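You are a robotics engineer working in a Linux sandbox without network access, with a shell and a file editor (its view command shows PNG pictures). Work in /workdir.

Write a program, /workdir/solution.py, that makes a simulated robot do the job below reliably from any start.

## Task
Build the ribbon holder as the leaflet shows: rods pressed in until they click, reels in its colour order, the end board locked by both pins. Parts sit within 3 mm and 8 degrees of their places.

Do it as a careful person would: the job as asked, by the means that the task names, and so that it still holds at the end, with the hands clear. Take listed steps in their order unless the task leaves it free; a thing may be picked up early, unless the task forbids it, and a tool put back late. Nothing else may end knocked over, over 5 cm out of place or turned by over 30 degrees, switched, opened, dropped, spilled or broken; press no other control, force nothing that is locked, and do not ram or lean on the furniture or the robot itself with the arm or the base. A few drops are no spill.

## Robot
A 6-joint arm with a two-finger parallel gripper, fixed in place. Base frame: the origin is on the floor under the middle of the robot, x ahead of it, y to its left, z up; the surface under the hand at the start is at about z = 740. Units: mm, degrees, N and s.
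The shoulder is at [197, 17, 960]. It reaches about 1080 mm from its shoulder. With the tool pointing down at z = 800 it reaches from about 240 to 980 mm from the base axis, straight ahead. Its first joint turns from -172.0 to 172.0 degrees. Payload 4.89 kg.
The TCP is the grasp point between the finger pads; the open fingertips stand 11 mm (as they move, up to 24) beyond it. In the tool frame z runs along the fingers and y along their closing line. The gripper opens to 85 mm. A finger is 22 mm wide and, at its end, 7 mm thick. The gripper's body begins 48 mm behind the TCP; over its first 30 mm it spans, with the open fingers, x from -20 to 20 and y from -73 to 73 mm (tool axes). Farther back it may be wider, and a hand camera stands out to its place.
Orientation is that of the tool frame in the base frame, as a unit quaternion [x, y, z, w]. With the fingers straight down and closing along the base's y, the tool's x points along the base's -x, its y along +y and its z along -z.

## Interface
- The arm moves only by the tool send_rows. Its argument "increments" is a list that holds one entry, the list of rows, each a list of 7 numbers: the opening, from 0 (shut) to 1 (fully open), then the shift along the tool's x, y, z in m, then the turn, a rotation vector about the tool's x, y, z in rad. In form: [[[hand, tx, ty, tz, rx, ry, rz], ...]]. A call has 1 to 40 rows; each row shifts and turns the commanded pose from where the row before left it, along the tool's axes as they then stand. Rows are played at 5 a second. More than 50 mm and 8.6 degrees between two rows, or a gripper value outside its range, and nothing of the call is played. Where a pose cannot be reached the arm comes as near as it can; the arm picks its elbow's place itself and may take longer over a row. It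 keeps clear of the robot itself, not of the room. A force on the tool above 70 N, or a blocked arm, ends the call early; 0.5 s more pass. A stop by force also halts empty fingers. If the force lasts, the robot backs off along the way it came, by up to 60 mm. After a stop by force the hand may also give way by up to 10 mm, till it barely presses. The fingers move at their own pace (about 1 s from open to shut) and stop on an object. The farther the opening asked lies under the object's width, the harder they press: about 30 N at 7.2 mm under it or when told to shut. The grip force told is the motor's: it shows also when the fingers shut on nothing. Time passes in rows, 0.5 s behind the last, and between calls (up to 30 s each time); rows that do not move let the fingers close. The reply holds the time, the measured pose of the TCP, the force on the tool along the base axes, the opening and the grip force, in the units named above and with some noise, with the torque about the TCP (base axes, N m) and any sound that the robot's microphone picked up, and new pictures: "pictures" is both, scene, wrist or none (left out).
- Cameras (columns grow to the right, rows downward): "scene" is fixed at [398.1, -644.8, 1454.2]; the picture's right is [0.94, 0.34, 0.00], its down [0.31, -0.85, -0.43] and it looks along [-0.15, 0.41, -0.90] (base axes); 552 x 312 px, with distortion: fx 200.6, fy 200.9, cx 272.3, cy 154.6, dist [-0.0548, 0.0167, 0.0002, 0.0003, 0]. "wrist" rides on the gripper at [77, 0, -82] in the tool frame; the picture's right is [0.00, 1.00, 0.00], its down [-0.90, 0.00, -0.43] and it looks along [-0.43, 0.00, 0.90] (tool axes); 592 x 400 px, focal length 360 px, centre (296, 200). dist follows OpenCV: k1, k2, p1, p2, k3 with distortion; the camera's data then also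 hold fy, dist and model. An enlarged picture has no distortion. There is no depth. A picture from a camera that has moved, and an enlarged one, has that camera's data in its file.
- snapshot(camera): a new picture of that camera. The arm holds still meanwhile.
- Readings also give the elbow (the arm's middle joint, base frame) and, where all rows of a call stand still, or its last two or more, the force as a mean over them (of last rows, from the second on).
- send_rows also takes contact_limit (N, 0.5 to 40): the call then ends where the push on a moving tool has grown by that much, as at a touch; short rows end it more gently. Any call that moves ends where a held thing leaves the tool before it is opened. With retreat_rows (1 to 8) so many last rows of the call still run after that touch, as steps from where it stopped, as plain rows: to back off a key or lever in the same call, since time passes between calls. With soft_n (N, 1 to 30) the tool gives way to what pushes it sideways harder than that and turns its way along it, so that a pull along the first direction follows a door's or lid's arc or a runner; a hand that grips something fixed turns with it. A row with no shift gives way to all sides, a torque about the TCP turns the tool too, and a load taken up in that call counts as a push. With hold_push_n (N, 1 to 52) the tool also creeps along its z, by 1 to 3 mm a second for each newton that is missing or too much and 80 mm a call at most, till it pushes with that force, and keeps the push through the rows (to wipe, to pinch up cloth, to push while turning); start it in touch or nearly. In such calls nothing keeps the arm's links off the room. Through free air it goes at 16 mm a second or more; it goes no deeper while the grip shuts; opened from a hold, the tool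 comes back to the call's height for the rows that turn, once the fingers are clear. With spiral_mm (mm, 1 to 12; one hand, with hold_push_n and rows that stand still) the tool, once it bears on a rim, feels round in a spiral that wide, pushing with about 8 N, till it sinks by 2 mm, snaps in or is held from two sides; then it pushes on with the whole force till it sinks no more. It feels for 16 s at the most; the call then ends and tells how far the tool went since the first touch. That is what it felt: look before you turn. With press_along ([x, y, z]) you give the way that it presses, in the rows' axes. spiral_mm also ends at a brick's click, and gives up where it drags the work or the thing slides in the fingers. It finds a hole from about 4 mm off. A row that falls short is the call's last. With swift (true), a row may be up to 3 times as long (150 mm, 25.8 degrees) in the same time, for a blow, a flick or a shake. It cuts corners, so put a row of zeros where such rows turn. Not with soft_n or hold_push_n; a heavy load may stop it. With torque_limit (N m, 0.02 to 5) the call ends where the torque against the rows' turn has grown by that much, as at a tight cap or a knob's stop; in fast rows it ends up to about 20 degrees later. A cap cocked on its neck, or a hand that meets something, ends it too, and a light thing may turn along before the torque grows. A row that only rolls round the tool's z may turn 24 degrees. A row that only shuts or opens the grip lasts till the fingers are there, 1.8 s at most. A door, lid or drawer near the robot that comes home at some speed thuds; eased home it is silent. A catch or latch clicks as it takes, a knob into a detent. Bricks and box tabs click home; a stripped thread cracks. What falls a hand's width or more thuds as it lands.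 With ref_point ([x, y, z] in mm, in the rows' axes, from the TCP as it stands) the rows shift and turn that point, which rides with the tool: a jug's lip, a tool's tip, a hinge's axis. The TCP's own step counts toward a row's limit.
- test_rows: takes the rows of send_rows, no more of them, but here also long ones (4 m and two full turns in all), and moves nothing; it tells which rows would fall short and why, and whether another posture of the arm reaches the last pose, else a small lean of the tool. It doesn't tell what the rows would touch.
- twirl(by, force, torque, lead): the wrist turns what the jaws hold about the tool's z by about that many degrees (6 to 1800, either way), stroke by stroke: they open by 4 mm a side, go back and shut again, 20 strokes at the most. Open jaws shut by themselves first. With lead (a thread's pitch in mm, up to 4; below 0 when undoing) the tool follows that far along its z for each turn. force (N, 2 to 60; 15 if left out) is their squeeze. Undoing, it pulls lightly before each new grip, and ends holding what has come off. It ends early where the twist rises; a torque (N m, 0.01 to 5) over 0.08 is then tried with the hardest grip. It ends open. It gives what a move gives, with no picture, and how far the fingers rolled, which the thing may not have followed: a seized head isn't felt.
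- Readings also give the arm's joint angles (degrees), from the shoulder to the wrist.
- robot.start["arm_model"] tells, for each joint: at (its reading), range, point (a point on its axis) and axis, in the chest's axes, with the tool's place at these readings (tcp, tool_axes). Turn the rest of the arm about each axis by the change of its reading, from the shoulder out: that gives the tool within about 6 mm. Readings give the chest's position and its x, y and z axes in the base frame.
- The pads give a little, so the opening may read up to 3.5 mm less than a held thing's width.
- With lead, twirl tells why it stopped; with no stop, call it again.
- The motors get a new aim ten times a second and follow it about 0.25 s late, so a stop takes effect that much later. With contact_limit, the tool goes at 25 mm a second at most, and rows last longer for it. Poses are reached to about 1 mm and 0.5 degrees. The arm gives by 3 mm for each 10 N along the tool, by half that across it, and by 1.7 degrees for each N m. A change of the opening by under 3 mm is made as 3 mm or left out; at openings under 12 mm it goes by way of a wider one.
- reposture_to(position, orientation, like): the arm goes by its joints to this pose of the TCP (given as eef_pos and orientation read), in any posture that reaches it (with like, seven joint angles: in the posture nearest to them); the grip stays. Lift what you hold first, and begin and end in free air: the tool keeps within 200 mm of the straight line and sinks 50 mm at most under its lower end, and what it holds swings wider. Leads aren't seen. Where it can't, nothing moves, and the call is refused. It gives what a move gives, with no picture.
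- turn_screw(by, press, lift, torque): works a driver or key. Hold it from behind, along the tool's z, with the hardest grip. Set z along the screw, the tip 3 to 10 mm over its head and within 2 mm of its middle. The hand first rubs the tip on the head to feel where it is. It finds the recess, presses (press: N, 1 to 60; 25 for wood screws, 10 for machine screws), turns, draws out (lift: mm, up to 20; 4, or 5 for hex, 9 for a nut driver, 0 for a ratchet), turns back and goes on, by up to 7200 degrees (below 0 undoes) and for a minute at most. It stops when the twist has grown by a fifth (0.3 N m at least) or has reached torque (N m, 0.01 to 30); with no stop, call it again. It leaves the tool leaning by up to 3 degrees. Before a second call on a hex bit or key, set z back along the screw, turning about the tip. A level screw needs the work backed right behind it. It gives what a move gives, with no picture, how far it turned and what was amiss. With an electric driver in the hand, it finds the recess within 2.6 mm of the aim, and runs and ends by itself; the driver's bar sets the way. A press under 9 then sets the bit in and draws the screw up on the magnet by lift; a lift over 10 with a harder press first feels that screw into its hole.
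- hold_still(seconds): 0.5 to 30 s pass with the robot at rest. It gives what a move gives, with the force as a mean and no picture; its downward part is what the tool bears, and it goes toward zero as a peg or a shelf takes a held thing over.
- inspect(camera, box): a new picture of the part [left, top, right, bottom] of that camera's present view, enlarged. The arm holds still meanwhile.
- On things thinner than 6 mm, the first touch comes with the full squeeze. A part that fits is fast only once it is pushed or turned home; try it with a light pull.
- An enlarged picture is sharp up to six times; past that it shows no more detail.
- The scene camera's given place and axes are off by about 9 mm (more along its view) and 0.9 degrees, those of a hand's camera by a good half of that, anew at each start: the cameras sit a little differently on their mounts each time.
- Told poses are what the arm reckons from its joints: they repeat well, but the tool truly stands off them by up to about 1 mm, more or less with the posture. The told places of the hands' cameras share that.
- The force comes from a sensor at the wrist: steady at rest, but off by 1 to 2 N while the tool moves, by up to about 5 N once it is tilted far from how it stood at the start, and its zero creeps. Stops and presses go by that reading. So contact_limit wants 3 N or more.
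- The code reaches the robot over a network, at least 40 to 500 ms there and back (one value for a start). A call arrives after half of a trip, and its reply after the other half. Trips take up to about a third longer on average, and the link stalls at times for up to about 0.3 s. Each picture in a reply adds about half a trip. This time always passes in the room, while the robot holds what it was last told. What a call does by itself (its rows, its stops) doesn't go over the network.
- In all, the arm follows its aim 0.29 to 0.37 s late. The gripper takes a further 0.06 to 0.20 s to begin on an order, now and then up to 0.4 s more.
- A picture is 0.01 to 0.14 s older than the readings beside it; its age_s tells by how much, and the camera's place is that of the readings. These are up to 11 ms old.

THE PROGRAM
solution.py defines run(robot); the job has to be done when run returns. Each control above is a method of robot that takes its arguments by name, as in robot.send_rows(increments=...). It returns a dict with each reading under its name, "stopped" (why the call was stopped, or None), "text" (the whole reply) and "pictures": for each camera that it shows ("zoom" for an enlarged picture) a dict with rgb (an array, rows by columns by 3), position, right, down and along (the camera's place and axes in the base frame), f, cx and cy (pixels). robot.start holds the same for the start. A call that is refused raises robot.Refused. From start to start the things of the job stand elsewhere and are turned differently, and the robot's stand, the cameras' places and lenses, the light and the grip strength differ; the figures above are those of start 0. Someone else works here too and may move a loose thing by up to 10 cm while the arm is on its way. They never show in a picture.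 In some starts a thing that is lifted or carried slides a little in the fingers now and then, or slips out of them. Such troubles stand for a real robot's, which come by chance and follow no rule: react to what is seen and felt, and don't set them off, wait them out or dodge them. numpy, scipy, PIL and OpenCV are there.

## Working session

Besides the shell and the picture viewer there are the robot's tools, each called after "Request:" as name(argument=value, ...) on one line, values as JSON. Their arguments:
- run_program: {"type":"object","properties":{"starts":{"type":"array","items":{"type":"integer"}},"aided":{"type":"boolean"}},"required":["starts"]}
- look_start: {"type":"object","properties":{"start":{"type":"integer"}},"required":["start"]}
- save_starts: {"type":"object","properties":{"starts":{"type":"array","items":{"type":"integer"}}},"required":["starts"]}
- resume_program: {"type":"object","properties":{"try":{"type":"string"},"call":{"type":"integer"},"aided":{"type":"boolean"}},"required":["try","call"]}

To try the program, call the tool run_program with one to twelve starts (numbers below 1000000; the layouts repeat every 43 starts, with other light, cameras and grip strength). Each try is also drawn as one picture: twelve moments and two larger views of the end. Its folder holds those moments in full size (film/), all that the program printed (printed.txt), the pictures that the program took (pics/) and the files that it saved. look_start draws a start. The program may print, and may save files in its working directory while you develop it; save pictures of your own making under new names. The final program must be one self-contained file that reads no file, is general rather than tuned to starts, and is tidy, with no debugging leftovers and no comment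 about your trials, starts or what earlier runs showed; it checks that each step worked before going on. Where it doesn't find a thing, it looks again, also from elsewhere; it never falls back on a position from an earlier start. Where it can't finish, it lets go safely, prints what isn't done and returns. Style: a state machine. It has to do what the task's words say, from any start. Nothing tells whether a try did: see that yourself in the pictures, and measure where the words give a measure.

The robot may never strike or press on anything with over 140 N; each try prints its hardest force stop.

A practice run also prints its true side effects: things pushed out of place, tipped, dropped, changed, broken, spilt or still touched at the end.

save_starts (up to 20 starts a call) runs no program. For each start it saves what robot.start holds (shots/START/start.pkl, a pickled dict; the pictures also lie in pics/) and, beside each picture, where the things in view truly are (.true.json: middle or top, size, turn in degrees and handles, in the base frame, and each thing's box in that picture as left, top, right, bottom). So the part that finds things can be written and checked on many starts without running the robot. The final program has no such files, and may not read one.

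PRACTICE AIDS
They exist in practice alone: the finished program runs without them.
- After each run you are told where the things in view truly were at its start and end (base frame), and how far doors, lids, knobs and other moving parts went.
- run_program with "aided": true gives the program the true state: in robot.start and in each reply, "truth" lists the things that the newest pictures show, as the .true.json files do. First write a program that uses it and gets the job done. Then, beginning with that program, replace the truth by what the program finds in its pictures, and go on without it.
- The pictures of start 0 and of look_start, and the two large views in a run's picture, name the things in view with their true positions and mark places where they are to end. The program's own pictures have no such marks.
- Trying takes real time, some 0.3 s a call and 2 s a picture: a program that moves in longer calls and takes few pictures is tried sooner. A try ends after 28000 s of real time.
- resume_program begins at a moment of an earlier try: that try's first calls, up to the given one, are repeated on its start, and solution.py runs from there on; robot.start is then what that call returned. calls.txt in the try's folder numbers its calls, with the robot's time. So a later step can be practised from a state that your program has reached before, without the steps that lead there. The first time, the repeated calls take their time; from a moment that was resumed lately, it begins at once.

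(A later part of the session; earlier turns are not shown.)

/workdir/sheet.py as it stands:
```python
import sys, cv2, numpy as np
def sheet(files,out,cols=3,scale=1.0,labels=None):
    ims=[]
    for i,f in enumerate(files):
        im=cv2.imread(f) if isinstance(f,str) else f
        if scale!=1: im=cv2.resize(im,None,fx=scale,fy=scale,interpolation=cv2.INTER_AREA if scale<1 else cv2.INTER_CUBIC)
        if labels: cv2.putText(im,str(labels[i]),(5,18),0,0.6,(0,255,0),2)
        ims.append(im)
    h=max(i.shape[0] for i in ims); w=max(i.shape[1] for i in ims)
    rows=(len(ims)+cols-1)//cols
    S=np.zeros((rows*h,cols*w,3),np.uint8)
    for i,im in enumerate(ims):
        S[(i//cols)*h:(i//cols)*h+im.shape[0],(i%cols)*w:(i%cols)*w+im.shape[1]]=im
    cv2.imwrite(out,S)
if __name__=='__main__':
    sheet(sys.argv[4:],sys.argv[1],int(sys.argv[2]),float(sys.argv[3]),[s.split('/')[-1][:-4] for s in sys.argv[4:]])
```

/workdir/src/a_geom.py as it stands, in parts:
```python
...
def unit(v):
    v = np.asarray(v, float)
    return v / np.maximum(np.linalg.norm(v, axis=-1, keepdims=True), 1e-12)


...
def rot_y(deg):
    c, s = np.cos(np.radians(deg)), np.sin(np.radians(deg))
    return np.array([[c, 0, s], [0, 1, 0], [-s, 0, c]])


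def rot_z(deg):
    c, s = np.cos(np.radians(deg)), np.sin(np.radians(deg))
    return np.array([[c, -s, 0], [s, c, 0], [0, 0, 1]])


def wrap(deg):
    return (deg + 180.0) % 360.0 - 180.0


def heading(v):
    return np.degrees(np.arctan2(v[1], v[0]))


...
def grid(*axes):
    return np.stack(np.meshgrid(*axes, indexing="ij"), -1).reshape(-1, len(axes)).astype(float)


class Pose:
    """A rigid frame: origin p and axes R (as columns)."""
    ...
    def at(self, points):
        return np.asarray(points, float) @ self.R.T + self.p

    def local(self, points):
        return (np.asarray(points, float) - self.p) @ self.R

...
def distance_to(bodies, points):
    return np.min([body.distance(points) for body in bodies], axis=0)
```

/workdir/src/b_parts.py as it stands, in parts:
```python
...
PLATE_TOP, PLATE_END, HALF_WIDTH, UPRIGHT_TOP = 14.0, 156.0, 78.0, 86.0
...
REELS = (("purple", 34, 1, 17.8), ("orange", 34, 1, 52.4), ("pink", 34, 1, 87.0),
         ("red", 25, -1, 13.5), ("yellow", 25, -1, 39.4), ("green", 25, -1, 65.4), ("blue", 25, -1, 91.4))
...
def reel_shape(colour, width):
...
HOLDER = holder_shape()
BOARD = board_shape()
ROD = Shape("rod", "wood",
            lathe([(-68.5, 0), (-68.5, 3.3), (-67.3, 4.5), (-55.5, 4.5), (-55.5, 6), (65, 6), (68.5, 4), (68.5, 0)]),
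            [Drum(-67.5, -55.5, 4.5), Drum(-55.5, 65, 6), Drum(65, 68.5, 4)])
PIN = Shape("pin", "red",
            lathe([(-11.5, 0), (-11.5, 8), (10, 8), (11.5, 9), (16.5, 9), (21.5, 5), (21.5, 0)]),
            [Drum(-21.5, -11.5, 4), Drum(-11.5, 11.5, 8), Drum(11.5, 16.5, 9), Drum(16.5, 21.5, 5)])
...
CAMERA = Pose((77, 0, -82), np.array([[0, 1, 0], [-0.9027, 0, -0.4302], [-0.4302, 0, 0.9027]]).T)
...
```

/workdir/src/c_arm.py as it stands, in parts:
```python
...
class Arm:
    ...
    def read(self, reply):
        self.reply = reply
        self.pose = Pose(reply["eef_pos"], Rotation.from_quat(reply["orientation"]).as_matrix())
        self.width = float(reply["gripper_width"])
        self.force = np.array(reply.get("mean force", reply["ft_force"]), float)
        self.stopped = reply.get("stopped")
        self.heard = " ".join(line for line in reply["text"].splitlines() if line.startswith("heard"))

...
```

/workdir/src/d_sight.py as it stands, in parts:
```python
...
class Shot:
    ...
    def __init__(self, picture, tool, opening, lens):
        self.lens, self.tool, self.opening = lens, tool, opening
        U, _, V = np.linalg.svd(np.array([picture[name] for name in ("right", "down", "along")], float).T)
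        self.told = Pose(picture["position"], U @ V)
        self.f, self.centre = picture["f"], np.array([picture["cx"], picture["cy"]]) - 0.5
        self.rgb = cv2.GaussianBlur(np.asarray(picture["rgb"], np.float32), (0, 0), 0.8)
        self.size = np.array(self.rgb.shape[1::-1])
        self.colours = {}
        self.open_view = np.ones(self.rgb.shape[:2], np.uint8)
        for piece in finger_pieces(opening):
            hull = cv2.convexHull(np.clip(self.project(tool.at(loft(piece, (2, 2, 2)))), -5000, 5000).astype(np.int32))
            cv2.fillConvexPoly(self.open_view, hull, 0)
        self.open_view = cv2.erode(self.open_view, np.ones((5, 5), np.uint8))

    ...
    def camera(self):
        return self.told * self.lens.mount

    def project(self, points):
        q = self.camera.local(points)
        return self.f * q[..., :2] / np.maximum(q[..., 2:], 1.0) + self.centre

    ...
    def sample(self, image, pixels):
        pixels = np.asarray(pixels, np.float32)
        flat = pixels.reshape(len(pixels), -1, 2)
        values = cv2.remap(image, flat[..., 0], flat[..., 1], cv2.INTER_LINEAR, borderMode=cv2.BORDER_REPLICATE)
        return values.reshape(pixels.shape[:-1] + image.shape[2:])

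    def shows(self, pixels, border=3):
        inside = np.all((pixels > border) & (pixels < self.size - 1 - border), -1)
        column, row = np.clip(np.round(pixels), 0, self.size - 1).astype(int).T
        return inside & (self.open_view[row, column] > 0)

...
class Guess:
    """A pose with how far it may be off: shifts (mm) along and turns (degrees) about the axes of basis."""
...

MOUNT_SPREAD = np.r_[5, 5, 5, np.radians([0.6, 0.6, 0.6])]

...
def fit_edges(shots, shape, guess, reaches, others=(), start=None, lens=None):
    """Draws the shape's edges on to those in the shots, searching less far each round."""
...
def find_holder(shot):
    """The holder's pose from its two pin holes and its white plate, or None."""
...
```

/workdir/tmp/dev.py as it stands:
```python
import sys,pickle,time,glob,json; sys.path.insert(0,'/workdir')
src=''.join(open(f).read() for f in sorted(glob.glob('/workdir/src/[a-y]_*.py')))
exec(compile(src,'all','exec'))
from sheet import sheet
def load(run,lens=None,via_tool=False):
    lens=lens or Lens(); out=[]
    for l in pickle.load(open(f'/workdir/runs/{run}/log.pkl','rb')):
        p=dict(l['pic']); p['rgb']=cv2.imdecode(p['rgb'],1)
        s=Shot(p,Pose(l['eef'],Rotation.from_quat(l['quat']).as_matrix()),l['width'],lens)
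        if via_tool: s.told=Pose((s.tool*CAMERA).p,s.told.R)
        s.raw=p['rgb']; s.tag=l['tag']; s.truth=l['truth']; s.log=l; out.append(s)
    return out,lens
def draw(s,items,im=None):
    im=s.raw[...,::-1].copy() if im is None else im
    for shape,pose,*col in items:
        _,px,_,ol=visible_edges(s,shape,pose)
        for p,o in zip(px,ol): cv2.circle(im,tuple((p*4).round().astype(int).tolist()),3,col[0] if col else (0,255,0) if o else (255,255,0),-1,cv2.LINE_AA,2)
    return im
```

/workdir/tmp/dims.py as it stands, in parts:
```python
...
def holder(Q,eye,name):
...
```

View /workdir/tmp/o.png

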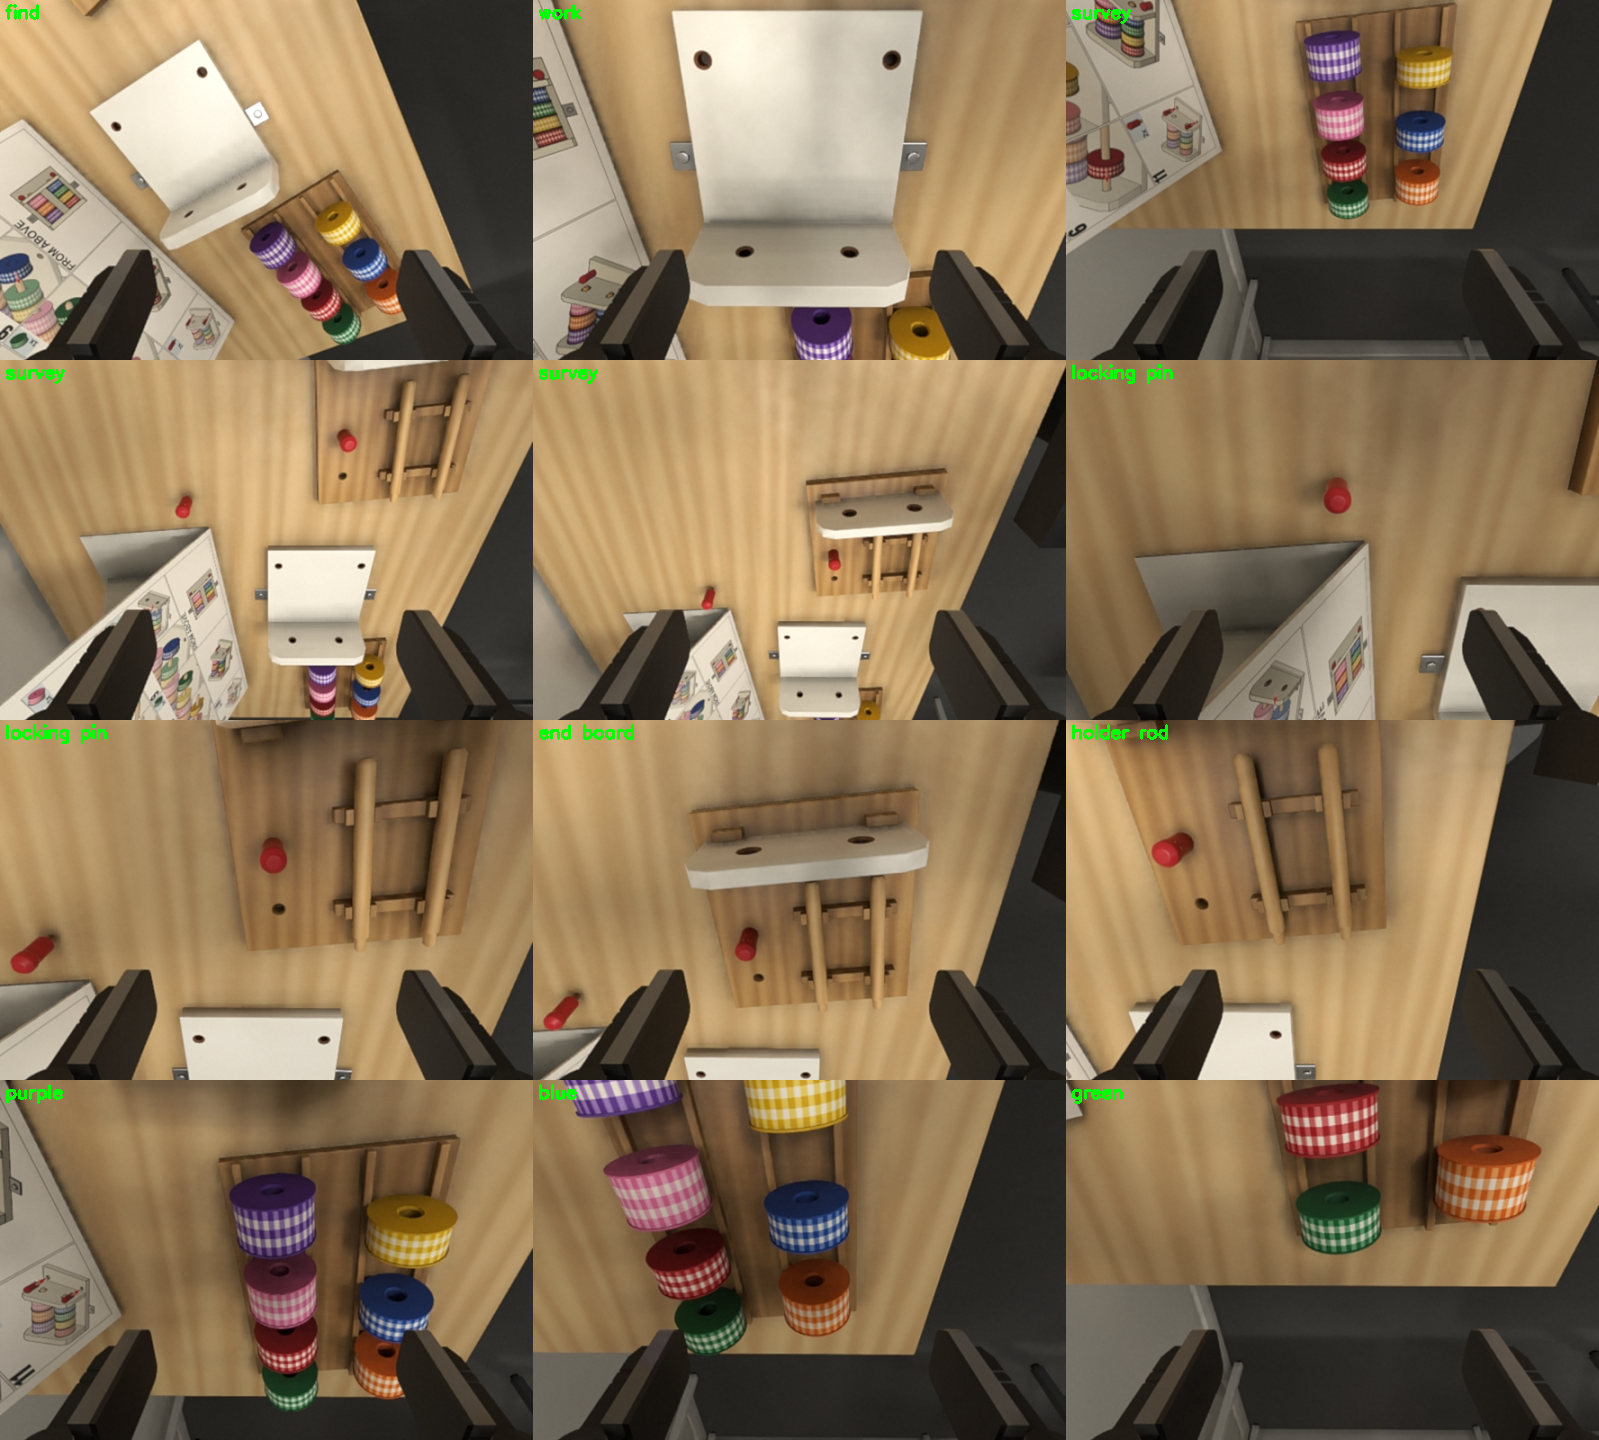

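```bash
cd /workdir && ls shots/4 shots/4/pics; python3 - <<'EOF'
import json,glob
for f in glob.glob('/workdir/shots/4/pics/*.true.json'):
    d=json.load(open(f)); print(f)
    for t in (d if isinstance(d,list) else d.get('things',d)): print('  ',t)
EOF
```

```text
shots/4:
pics
start.pkl

shots/4/pics:
000_scene.json
000_scene.png
000_scene.true.json
000_wrist.json
000_wrist.png
000_wrist.true.json
/workdir/shots/4/pics/000_wrist.true.json
   {'name': 'locking pin', 'centre': [609.0, 263.0, 761.0], 'size': [18.0, 18.0, 43.0], 'yaw': 79.0, 'tilt': 0, 'foot_top_z': [740.0, 783.0]}
   {'name': 'locking pin', 'centre': [416.0, 176.0, 766.0], 'size': [18.0, 18.0, 43.0], 'yaw': -84.0, 'tilt': 0, 'foot_top_z': [744.0, 787.0]}
   {'name': 'end board', 'centre': [367.0, 86.0, 791.0], 'size': [12.0, 156.0, 72.0], 'yaw': -84.0, 'tilt': 0, 'foot_top_z': [755.0, 827.0], 'box': [0, 327, 33, 400]}
   {'name': 'red ribbon reel', 'centre': [390.0, 722.0, 776.0], 'size': [54.0, 54.0, 25.0], 'yaw': 178.0, 'tilt': 90, 'foot_top_z': [749.0, 803.0]}
   {'name': 'yellow ribbon reel', 'centre': [313.0, 612.0, 776.0], 'size': [54.0, 54.0, 25.0], 'yaw': 178.0, 'tilt': 90, 'foot_top_z': [749.0, 803.0], 'box': [386, 304, 418, 351]}
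   {'name': 'green ribbon reel', 'centre': [384.0, 782.0, 776.0], 'size': [54.0, 54.0, 25.0], 'yaw': 178.0, 'tilt': 90, 'foot_top_z': [749.0, 803.0]}
   {'name': 'blue ribbon reel', 'centre': [306.0, 683.0, 776.0], 'size': [54.0, 54.0, 25.0], 'yaw': 178.0, 'tilt': 90, 'foot_top_z': [749.0, 803.0]}
   {'name': 'purple ribbon reel', 'centre': [403.0, 601.0, 776.0], 'size': [54.0, 54.0, 34.0], 'yaw': 178.0, 'tilt': 90, 'foot_top_z': [749.0, 803.0], 'box': [369, 354, 402, 400]}
   {'name': 'orange ribbon reel', 'centre': [299.0, 755.0, 776.0], 'size': [54.0, 54.0, 34.0], 'yaw': 178.0, 'tilt': 90, 'foot_top_z': [749.0, 803.0], 'box': [499, 295, 549, 341]}
   {'name': 'pink ribbon reel', 'centre': [396.0, 663.0, 776.0], 'size': [54.0, 54.0, 34.0], 'yaw': 178.0, 'tilt': 90, 'foot_top_z': [749.0, 803.0], 'box': [413, 351, 453, 397]}
   {'name': 'holder rod', 'centre': [303.0, 178.0, 771.0], 'size': [12.0, 12.0, 137.0], 'yaw': 95.0, 'tilt': 90, 'foot_top_z': [765.0, 777.0], 'box': [0, 309, 103, 326]}
   {'name': 'holder rod', 'centre': [355.0, 184.0, 771.0], 'size': [12.0, 12.0, 137.0], 'yaw': 95.0, 'tilt': 90, 'foot_top_z': [765.0, 777.0], 'box': [17, 341, 82, 356]}
/workdir/shots/4/pics/000_scene.true.json
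   {'name': 'locking pin', 'centre': [609.0, 263.0, 761.0], 'size': [18.0, 18.0, 43.0], 'yaw': 79.0, 'tilt': 0, 'foot_top_z': [740.0, 783.0], 'box': [166, 114, 176, 123]}
   {'name': 'locking pin', 'centre': [416.0, 176.0, 766.0], 'size': [18.0, 18.0, 43.0], 'yaw': -84.0, 'tilt': 0, 'foot_top_z': [744.0, 787.0], 'box': [213, 71, 220, 81]}
   {'name': 'end board', 'centre': [367.0, 86.0, 791.0], 'size': [12.0, 156.0, 72.0], 'yaw': -84.0, 'tilt': 0, 'foot_top_z': [755.0, 827.0], 'box': [197, 32, 242, 66]}
   {'name': 'red ribbon reel', 'centre': [390.0, 722.0, 776.0], 'size': [54.0, 54.0, 25.0], 'yaw': 178.0, 'tilt': 90, 'foot_top_z': [749.0, 803.0], 'box': [280, 218, 302, 237]}
   {'name': 'yellow ribbon reel', 'centre': [313.0, 612.0, 776.0], 'size': [54.0, 54.0, 25.0], 'yaw': 178.0, 'tilt': 90, 'foot_top_z': [749.0, 803.0], 'box': [288, 171, 309, 188]}
   {'name': 'green ribbon reel', 'centre': [384.0, 782.0, 776.0], 'size': [54.0, 54.0, 25.0], 'yaw': 178.0, 'tilt': 90, 'foot_top_z': [749.0, 803.0], 'box': [291, 238, 314, 258]}
   {'name': 'blue ribbon reel', 'centre': [306.0, 683.0, 776.0], 'size': [54.0, 54.0, 25.0], 'yaw': 178.0, 'tilt': 90, 'foot_top_z': [749.0, 803.0], 'box': [302, 192, 323, 210]}
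   {'name': 'purple ribbon reel', 'centre': [403.0, 601.0, 776.0], 'size': [54.0, 54.0, 34.0], 'yaw': 178.0, 'tilt': 90, 'foot_top_z': [749.0, 803.0], 'box': [258, 178, 279, 198]}
   {'name': 'orange ribbon reel', 'centre': [299.0, 755.0, 776.0], 'size': [54.0, 54.0, 34.0], 'yaw': 178.0, 'tilt': 90, 'foot_top_z': [749.0, 803.0], 'box': [314, 213, 338, 236]}
   {'name': 'pink ribbon reel', 'centre': [396.0, 663.0, 776.0], 'size': [54.0, 54.0, 34.0], 'yaw': 178.0, 'tilt': 90, 'foot_top_z': [749.0, 803.0], 'box': [269, 198, 291, 218]}
   {'name': 'holder rod', 'centre': [303.0, 178.0, 771.0], 'size': [12.0, 12.0, 137.0], 'yaw': 95.0, 'tilt': 90, 'foot_top_z': [765.0, 777.0], 'box': [237, 52, 257, 80]}
   {'name': 'holder rod', 'centre': [355.0, 184.0, 771.0], 'size': [12.0, 12.0, 137.0], 'yaw': 95.0, 'tilt': 90, 'foot_top_z': [765.0, 777.0], 'box': [224, 57, 244, 87]}
```

```bash
cd /workdir && python3 - <<'EOF'
import re
s=open('src/d_sight.py').read()
s=s.replace('self.told = Pose(picture["position"], U @ V)','self.told = Pose(tool.at(CAMERA.p), U @ V)')
s=s.replace('MOUNT_SPREAD = np.r_[5, 5, 5, np.radians([0.6, 0.6, 0.6])]','MOUNT_SPREAD = np.r_[7, 7, 7, np.radians([0.8, 0.8, 0.8])]')
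open('src/d_sight.py','w').write(s)
EOF
cat >> tmp/dev.py <<'EOF'
RUNS=[0,2,4,6,8,9,11,14,22,28,29,36]
import os
def calibrated(n):
    sh,lens=load(f'010_start{n}')
    f=f'/workdir/tmp/cal{n}.pkl'
    if os.path.exists(f):
        a,b,c,d=pickle.load(open(f,'rb')); lens.mount=Pose(a,b); H=Pose(c,d)
    else:
        H=[h for h in (find_holder(s) for s in sh if s.tag=='find') if h is not None][0]
        H.p[2]=740
        H=fit_edges([s for s in sh if s.tag in('cal','work')],HOLDER,Guess(H,(15,15,4),(.1,.1,3)),(16,12,9,6,4,3,2,2),lens=lens)
        pickle.dump((lens.mount.p,lens.mount.R,H.p,H.R),open(f,'wb'))
    things={}
    for s in sh:
        for t in s.truth or []: things[t['name'],tuple(t['centre'])]=t
    return sh,lens,H,list(things.values())
EOF
cat > tmp/v2.py <<'EOF'
exec(open('/workdir/tmp/dev.py').read())
for n in RUNS:
    sh,lens,H,things=calibrated(n)
    print(n,H.p.round(1),round(heading(H.R[:,0]),1),lens.mount.p.round(1))
    for t in things:
        if 'reel' in t['name'] and not t['name'].startswith(('purple','orange')): continue
        print('     ',t['name'],H.local(t['centre']).round(),t['size'],round(wrap(t['yaw']-heading(H.R[:,0]))),t['tilt'])
EOF
python3 tmp/v2.py | grep -v -e rod -e reel
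```

```text
0 [ 449.  -575.1  739.7] 179.6 [ 4.8  2.2 -9. ]
      locking pin [208. -85.  22.] [18.0, 18.0, 43.0] 30 0
      locking pin [200.  80.  23.] [18.0, 18.0, 43.0] 34 0
      end board [451. -69.  53.] [12.0, 156.0, 72.0] -2 0
      ribbon holder leaflet [158. 299. 136.] [420.0, 193.0, 265.0] -1 0
      pom-pom packet [654. -76.  12.] [85.0, 48.0, 19.0] 78 0
2 [ 649.1 -524.4  740.3] -179.7 [-1.7 -3.7  9.9]
      locking pin [203.  58.  22.] [18.0, 18.0, 43.0] 152 0
      locking pin [384.  97.  22.] [18.0, 18.0, 43.0] -85 0
      end board [431. -43.  53.] [12.0, 156.0, 72.0] -4 0
      pom-pom packet [654. -83.  12.] [85.0, 48.0, 19.0] 78 0
      ribbon holder leaflet [ 42. 296. 132.] [420.0, 193.0, 265.0] -13 0
4 [425.5 498.3 739.8] -90.6 [-3.  -2.7  4.3]
      locking pin [234. 186.  22.] [18.0, 18.0, 43.0] 170 0
      locking pin [322.  -7.  26.] [18.0, 18.0, 43.0] 7 0
      end board [413. -55.  50.] [12.0, 156.0, 72.0] 7 0
      ribbon holder leaflet [-30. 235. 135.] [420.0, 193.0, 265.0] 6 0
      pom-pom packet [654. -74.   8.] [85.0, 48.0, 19.0] 79 0
6 [574.1  49.5 739.8] -90.4 [-2.3 -5.6 -2.4]
      locking pin [280.  38.  20.] [18.0, 18.0, 43.0] 48 0
      locking pin [331.  20.  20.] [18.0, 18.0, 43.0] -84 0
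      end board [ 454. -110.   49.] [12.0, 156.0, 72.0] 4 0
      ribbon holder leaflet [138. 244. 134.] [420.0, 193.0, 265.0] -6 0
      pom-pom packet [655. -74.   6.] [85.0, 48.0, 19.0] 78 0
8 [652.7 -88.7 739.8] -135.1 [ 3.5  2.5 -3.6]
      locking pin [262. 117.  28.] [18.0, 18.0, 43.0] -12 0
      locking pin [310. 107.  28.] [18.0, 18.0, 43.0] -12 0
      end board [381.  34.  53.] [12.0, 156.0, 72.0] -12 0
      ribbon holder leaflet [ 49. 304. 134.] [420.0, 193.0, 265.0] 6 0
      pom-pom packet [654. -79.  13.] [85.0, 48.0, 19.0] 78 0
9 [425.2 498.4 739.4] -89.7 [-4.5  6.6  0.4]
      locking pin [173. 106.  21.] [18.0, 18.0, 43.0] -84 0
      locking pin [407.  20.  25.] [18.0, 18.0, 43.0] -7 0
      end board [482. -50.  50.] [12.0, 156.0, 72.0] -7 0
      ribbon holder leaflet [ 88. 279. 134.] [420.0, 193.0, 265.0] -1 0
      pom-pom packet [653. -84.   7.] [85.0, 48.0, 19.0] 78 0
11 [424.6 648.6 739. ] -89.6 [ 2.9 -4.1  6.4]
      locking pin [193.  18.  22.] [18.0, 18.0, 43.0] 87 0
      locking pin [397. -21.  27.] [18.0, 18.0, 43.0] -35 0
      end board [ 432. -117.   53.] [12.0, 156.0, 72.0] -35 0
      ribbon holder leaflet [-15. 203. 133.] [420.0, 193.0, 265.0] -4 0
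      pom-pom packet [653. -84.  11.] [85.0, 48.0, 19.0] 78 0
14 [ 440.7 -372.2  739.7] -135.1 [5.  1.2 3.8]
      locking pin [270. 162.  22.] [18.0, 18.0, 43.0] -160 0
      locking pin [410. 149.  21.] [18.0, 18.0, 43.0] -133 0
      end board [410. -98.  51.] [12.0, 156.0, 72.0] -3 0
      ribbon holder leaflet [-24. 283. 134.] [420.0, 193.0, 265.0] 8 0
      pom-pom packet [654. -79.   9.] [85.0, 48.0, 19.0] 78 0
22 [423.8 548.7 739.6] -89.6 [ 0.3 -2.  -3.2]
      locking pin [177. 126.  22.] [18.0, 18.0, 43.0] -178 0
      locking pin [276. -51.  26.] [18.0, 18.0, 43.0] -2 0
      end board [ 358. -112.   51.] [12.0, 156.0, 72.0] -2 0
      ribbon holder leaflet [ 25. 317. 135.] [420.0, 193.0, 265.0] 3 0
      pom-pom packet [653. -83.   9.] [85.0, 48.0, 19.0] 78 0
28 [424.1 599.5 740.9] -89.5 [ 2.2 -2.9  5. ]
      locking pin [190.  32.  21.] [18.0, 18.0, 43.0] 155 0
      locking pin [385.  73.  27.] [18.0, 18.0, 43.0] -6 0
      end board [463.   8.  53.] [12.0, 156.0, 72.0] -6 0
      ribbon holder leaflet [152. 317. 131.] [420.0, 193.0, 265.0] 6 0
      pom-pom packet [654. -85.  13.] [85.0, 48.0, 19.0] 77 0
29 [425.3 498.7 739.8] -90.1 [-7.6 -1.5 -7.2]
      locking pin [188.  78.  21.] [18.0, 18.0, 43.0] -140 0
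      locking pin [301. 121.  22.] [18.0, 18.0, 43.0] -78 0
      end board [ 415. -104.   51.] [12.0, 156.0, 72.0] 3 0
      ribbon holder leaflet [128. 275. 134.] [420.0, 193.0, 265.0] -6 0
      pom-pom packet [654. -79.   9.] [85.0, 48.0, 19.0] 78 0
36 [ 498.4 -474.9  739.1] 179.8 [-6.9  0.7  7.2]
      locking pin [311.  84.  26.] [18.0, 18.0, 43.0] 1 0
      locking pin [361.  85.  26.] [18.0, 18.0, 43.0] 1 0
      end board [446.  29.  52.] [12.0, 156.0, 72.0] 1 0
      ribbon holder leaflet [134. 287. 132.] [420.0, 193.0, 265.0] -11 0
```

```bash
cd /workdir && cat >> src/d_sight.py <<'EOF'


def white_balance(shots, holder):
    """Gains that make the holder's plate grey."""
    plate = holder.at(grid(np.arange(40, 150, 10), np.arange(-48, 49, 12), [PLATE_TOP]))
    seen = np.concatenate([shot.sample(shot.rgb, shot.project(plate))[shot.shows(shot.project(plate))] for shot in shots])
    seen = seen[np.argsort(seen.max(1))[:len(seen) // 2]]
    return np.median(seen.mean(1, keepdims=True) / seen, axis=0).astype(np.float32)
EOF
cat >> tmp/dev.py <<'EOF'
WID=dict((c,w) for c,w,_,_ in REELS)
SH={c:reel_shape(c,w) for c,w in WID.items()}
def true_item(t):
    n=t['name']; c=np.array(t['centre'],float)
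    if 'reel' in n: return SH[n.split()[0]],Pose(c,rot_z(t['yaw']+90))
    if n=='locking pin': return PIN,Pose(c,rot_y(-90))
    if n=='holder rod': return ROD,Pose(c,rot_z(t['yaw']+180))
    if n=='end board': return BOARD,Pose(c,rot_z(t['yaw']))
    return None,None
EOF
cat > tmp/v3.py <<'EOF'
exec(open('/workdir/tmp/dev.py').read())
import collections
stat=collections.defaultdict(list)
for n in RUNS:
    sh,lens,H,things=calibrated(n)
    lens.balance=white_balance([s for s in sh if s.tag in('cal','work')],H)
    items=[true_item(t) for t in things]; items=[i for i in items if i[0] is not None]
    line=f'{n} bal {lens.balance.round(2)}'
    for s in sh:
        hsv=cv2.cvtColor(s.rgb*lens.balance,cv2.COLOR_RGB2HSV)
        def add(name,pts,others):
            eye=s.camera.p
            ln=pts[:,None]+unit(eye-pts)[:,None]*np.arange(3,120,4.)[:,None]
            ok=(distance_to(others,ln).min(1)>0)&s.shows(s.project(pts))&(s.camera.local(pts)[:,2]>50)
            if ok.sum(): stat[name].append(np.c_[s.sample(hsv,s.project(pts))[ok],np.full(ok.sum(),n)])
        bodies=[a.at(b) for a,b in items]+[HOLDER.at(H)]
        if s.tag in('find','cal'): continue
        for shp,pose in items:
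            if shp.kind=='reel':
                h=WID[shp.colour]/2; t=np.radians(np.arange(0,360,20))
                side=np.sign(pose.local(s.camera.p)[0])
                if abs(unit(pose.local(s.camera.p))[0])>0.35:
                    add(shp.colour,pose.at(np.c_[side*h+0*t,18*np.cos(t),18*np.sin(t)]),bodies)
                add(shp.colour+'_rib',pose.at(np.c_[np.linspace(-8,8,18),26*np.cos(t),26*np.sin(t)]),bodies)
            if shp.kind=='pin' and s.tag=='locking pin': add('pin',pose.at(grid([21.5],(-2,0,2),(-2,0,2))),bodies)
            if shp.kind=='rod' and s.tag=='holder rod': add('rod',pose.at(grid(np.arange(-40,50,10),[0],[6])),bodies)
            if shp.kind=='board' and s.tag=='end board': add('boardtop',pose.at(grid([0],np.arange(-40,50,10),[36])),bodies); add('boardface',pose.at(grid([-6,6],np.arange(-20,21,10),[-10,10,20])),bodies)
        if s.tag=='work': add('table',H.at(grid(np.arange(90,150,10),(-100,100),[0])),bodies); add('plate',H.at(grid(np.arange(10,150,10),(-30,30),[14])),bodies)
    print(line)
for k,v in sorted(stat.items()):
    v=np.concatenate(v); 
    if k.endswith('rib'): v=v[v[:,1]>np.percentile(v[:,1],50)]
    h=v[:,0].copy()
    if k.startswith(('red','pin')): h=wrap(h)
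    print(f'{k:12s}',len(v),'H',np.percentile(h,[2,10,50,90,98]).round(),'S',np.percentile(v[:,1],[2,10,50,90,98]).round(2),'V',np.percentile(v[:,2],[2,10,50,90,98]).round())
EOF
python3 tmp/v3.py
```

```text
Traceback (most recent call last):
  File "/workdir/tmp/v3.py", line 7, in <module>
    items=[true_item(t) for t in things]; items=[i for i in items if i[0] is not None]
           ~~~~~~~~~^^^
  File "<string>", line 39, in true_item
KeyError: 'reel'
```

```bash
cd /workdir && sed -i "s/if 'reel' in n: return/if 'ribbon reel' in n: return/" tmp/dev.py && python3 tmp/v3.py; cat > tmp/v2.py <<'EOF'
exec(open('/workdir/tmp/dev.py').read())
for n in RUNS[:4]:
    sh,lens,H,things=calibrated(n)
    for t in things:
        if true_item(t)[0] is None or t['name'].startswith(('purple','orange')): print(n,t['name'],H.local(t['centre']).round(),t['size'],round(wrap(t['yaw']-heading(H.R[:,0]))),t['tilt'])
EOF
python3 tmp/v2.py
```

```text
0 bal [0.96 0.98 1.06]
2 bal [1.02 0.99 1.  ]
4 bal [0.95 0.98 1.08]
6 bal [0.93 1.   1.08]
8 bal [0.95 0.99 1.06]
9 bal [0.94 0.99 1.08]
11 bal [0.94 1.   1.07]
14 bal [0.94 0.99 1.09]
22 bal [0.98 0.97 1.05]
28 bal [0.96 0.98 1.07]
29 bal [0.91 0.98 1.13]
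36 bal [0.95 0.98 1.08]
blue         763 H [144. 225. 226. 228. 231.] S [0.4  0.6  0.65 0.69 0.71] V [ 41.  52.  74. 100. 123.]
blue_rib     220 H [ 19.  29. 223. 229. 287.] S [0.28 0.29 0.36 0.5  0.64] V [ 56.  70. 147. 203. 221.]
boardface    180 H [31. 32. 33. 35. 37.] S [0.19 0.21 0.23 0.25 0.26] V [108. 114. 149. 169. 179.]
boardtop     108 H [ 13.  25.  58. 248. 327.] S [0.   0.   0.01 0.03 0.06] V [128. 149. 186. 235. 251.]
green        787 H [ 16. 116. 132. 137. 140.] S [0.39 0.43 0.51 0.56 0.61] V [ 22.  29.  46.  70. 106.]
green_rib    200 H [ 33.  40. 134. 145. 147.] S [0.22 0.23 0.28 0.4  0.47] V [ 49.  67. 115. 163. 193.]
orange       715 H [ 17.  18.  19.  20. 244.] S [0.45 0.77 0.83 0.87 0.89] V [ 60.  73. 105. 144. 166.]
orange_rib   219 H [18. 20. 25. 28. 29.] S [0.44 0.45 0.51 0.77 0.82] V [ 57.  78. 133. 200. 228.]
pin          342 H [-4. -3. -2. -2.  1.] S [0.55 0.61 0.69 0.73 0.75] V [112. 124. 148. 189. 244.]
pink         701 H [-72. -29. -24. -20. -17.] S [0.43 0.5  0.53 0.56 0.59] V [ 48.  62.  89. 126. 157.]
pink_rib     212 H [-139.  -33.  -23.   28.   92.] S [0.26 0.26 0.32 0.48 0.53] V [ 72.  91. 148. 201. 223.]
plate        336 H [ 23.  41. 188. 248. 324.] S [0.   0.   0.01 0.03 0.06] V [124. 148. 194. 230. 255.]
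purple       567 H [241. 267. 270. 275. 278.] S [0.05 0.51 0.57 0.6  0.64] V [ 43.  62.  82. 118. 196.]
purple_rib   193 H [ 19.  28. 263. 278. 325.] S [0.24 0.25 0.29 0.4  0.5 ] V [ 49.  82. 151. 205. 232.]
red          708 H [-85. -10.  -2.   1.  68.] S [0.53 0.68 0.74 0.79 0.81] V [ 36.  47.  69.  97. 119.]
red_rib      235 H [-126.   -3.    4.   29.   73.] S [0.35 0.36 0.43 0.55 0.68] V [ 53.  83. 130. 180. 204.]
rod          216 H [32. 33. 34. 35. 35.] S [0.32 0.35 0.39 0.42 0.43] V [107. 138. 171. 203. 226.]
table        144 H [29. 33. 35. 36. 37.] S [0.01 0.31 0.34 0.37 0.38] V [102. 128. 168. 206. 224.]
yellow       568 H [37. 40. 41. 42. 43.] S [0.48 0.82 0.88 0.91 0.93] V [ 84.  98. 126. 169. 194.]
yellow_rib   216 H [30. 33. 41. 48. 50.] S [0.41 0.43 0.5  0.77 0.87] V [ 66.  84. 150. 205. 226.]
0 purple ribbon reel [-108.  -35.   36.] [54.0, 54.0, 34.0] -117 90
0 orange ribbon reel [-292.  -65.   35.] [54.0, 54.0, 34.0] -117 90
0 reel cradle [-209.  -46.    7.] [240.0, 160.0, 17.0] -19 0
0 rod rest [379. -67.  17.] [200.0, 176.0, 31.0] -2 0
0 ribbon holder leaflet [158. 299. 136.] [420.0, 193.0, 265.0] -1 0
0 pom-pom packet [654. -76.  12.] [85.0, 48.0, 19.0] 78 0
2 purple ribbon reel [-119.  -81.   35.] [54.0, 54.0, 34.0] -94 90
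2 orange ribbon reel [-276. -179.   35.] [54.0, 54.0, 34.0] -94 90
2 rod rest [359. -37.  16.] [200.0, 176.0, 31.0] -4 0
2 pom-pom packet [654. -83.  12.] [85.0, 48.0, 19.0] 78 0
2 ribbon holder leaflet [ 42. 296. 132.] [420.0, 193.0, 265.0] -13 0
2 reel cradle [-208. -130.    7.] [240.0, 160.0, 17.0] 4 0
4 purple ribbon reel [-102.  -24.   36.] [54.0, 54.0, 34.0] -91 90
4 orange ribbon reel [-255. -129.   36.] [54.0, 54.0, 34.0] -91 90
4 reel cradle [-189.  -77.    8.] [240.0, 160.0, 17.0] 7 0
4 rod rest [341. -62.  14.] [200.0, 176.0, 31.0] 7 0
4 ribbon holder leaflet [-30. 235. 135.] [420.0, 193.0, 265.0] 6 0
4 pom-pom packet [654. -74.   8.] [85.0, 48.0, 19.0] 79 0
6 purple ribbon reel [-143.   96.   37.] [54.0, 54.0, 34.0] -95 90
6 orange ribbon reel [-302.   -2.   37.] [54.0, 54.0, 34.0] -95 90
6 reel cradle [-233.   47.    9.] [240.0, 160.0, 17.0] 3 0
6 ribbon holder leaflet [138. 244. 134.] [420.0, 193.0, 265.0] -6 0
6 rod rest [ 381. -115.   13.] [200.0, 176.0, 31.0] 4 0
6 pom-pom packet [655. -74.   6.] [85.0, 48.0, 19.0] 78 0
```

```bash
cd /workdir && cat > tmp/v4.py <<'EOF'
exec(open('/workdir/tmp/dev.py').read())
ims=[];lab=[]
for n in (0,6,11,14,28,36):
    sh,lens,H,things=calibrated(n)
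    for s in sh:
        if s.tag in('holder rod','end board'): ims.append(s.raw[...,::-1].copy()); lab.append(f'{n} {s.tag}')
sheet(ims,'/workdir/tmp/o.png',3,0.9,lab)
EOF
python3 tmp/v4.py
```

```text
(no output)
```

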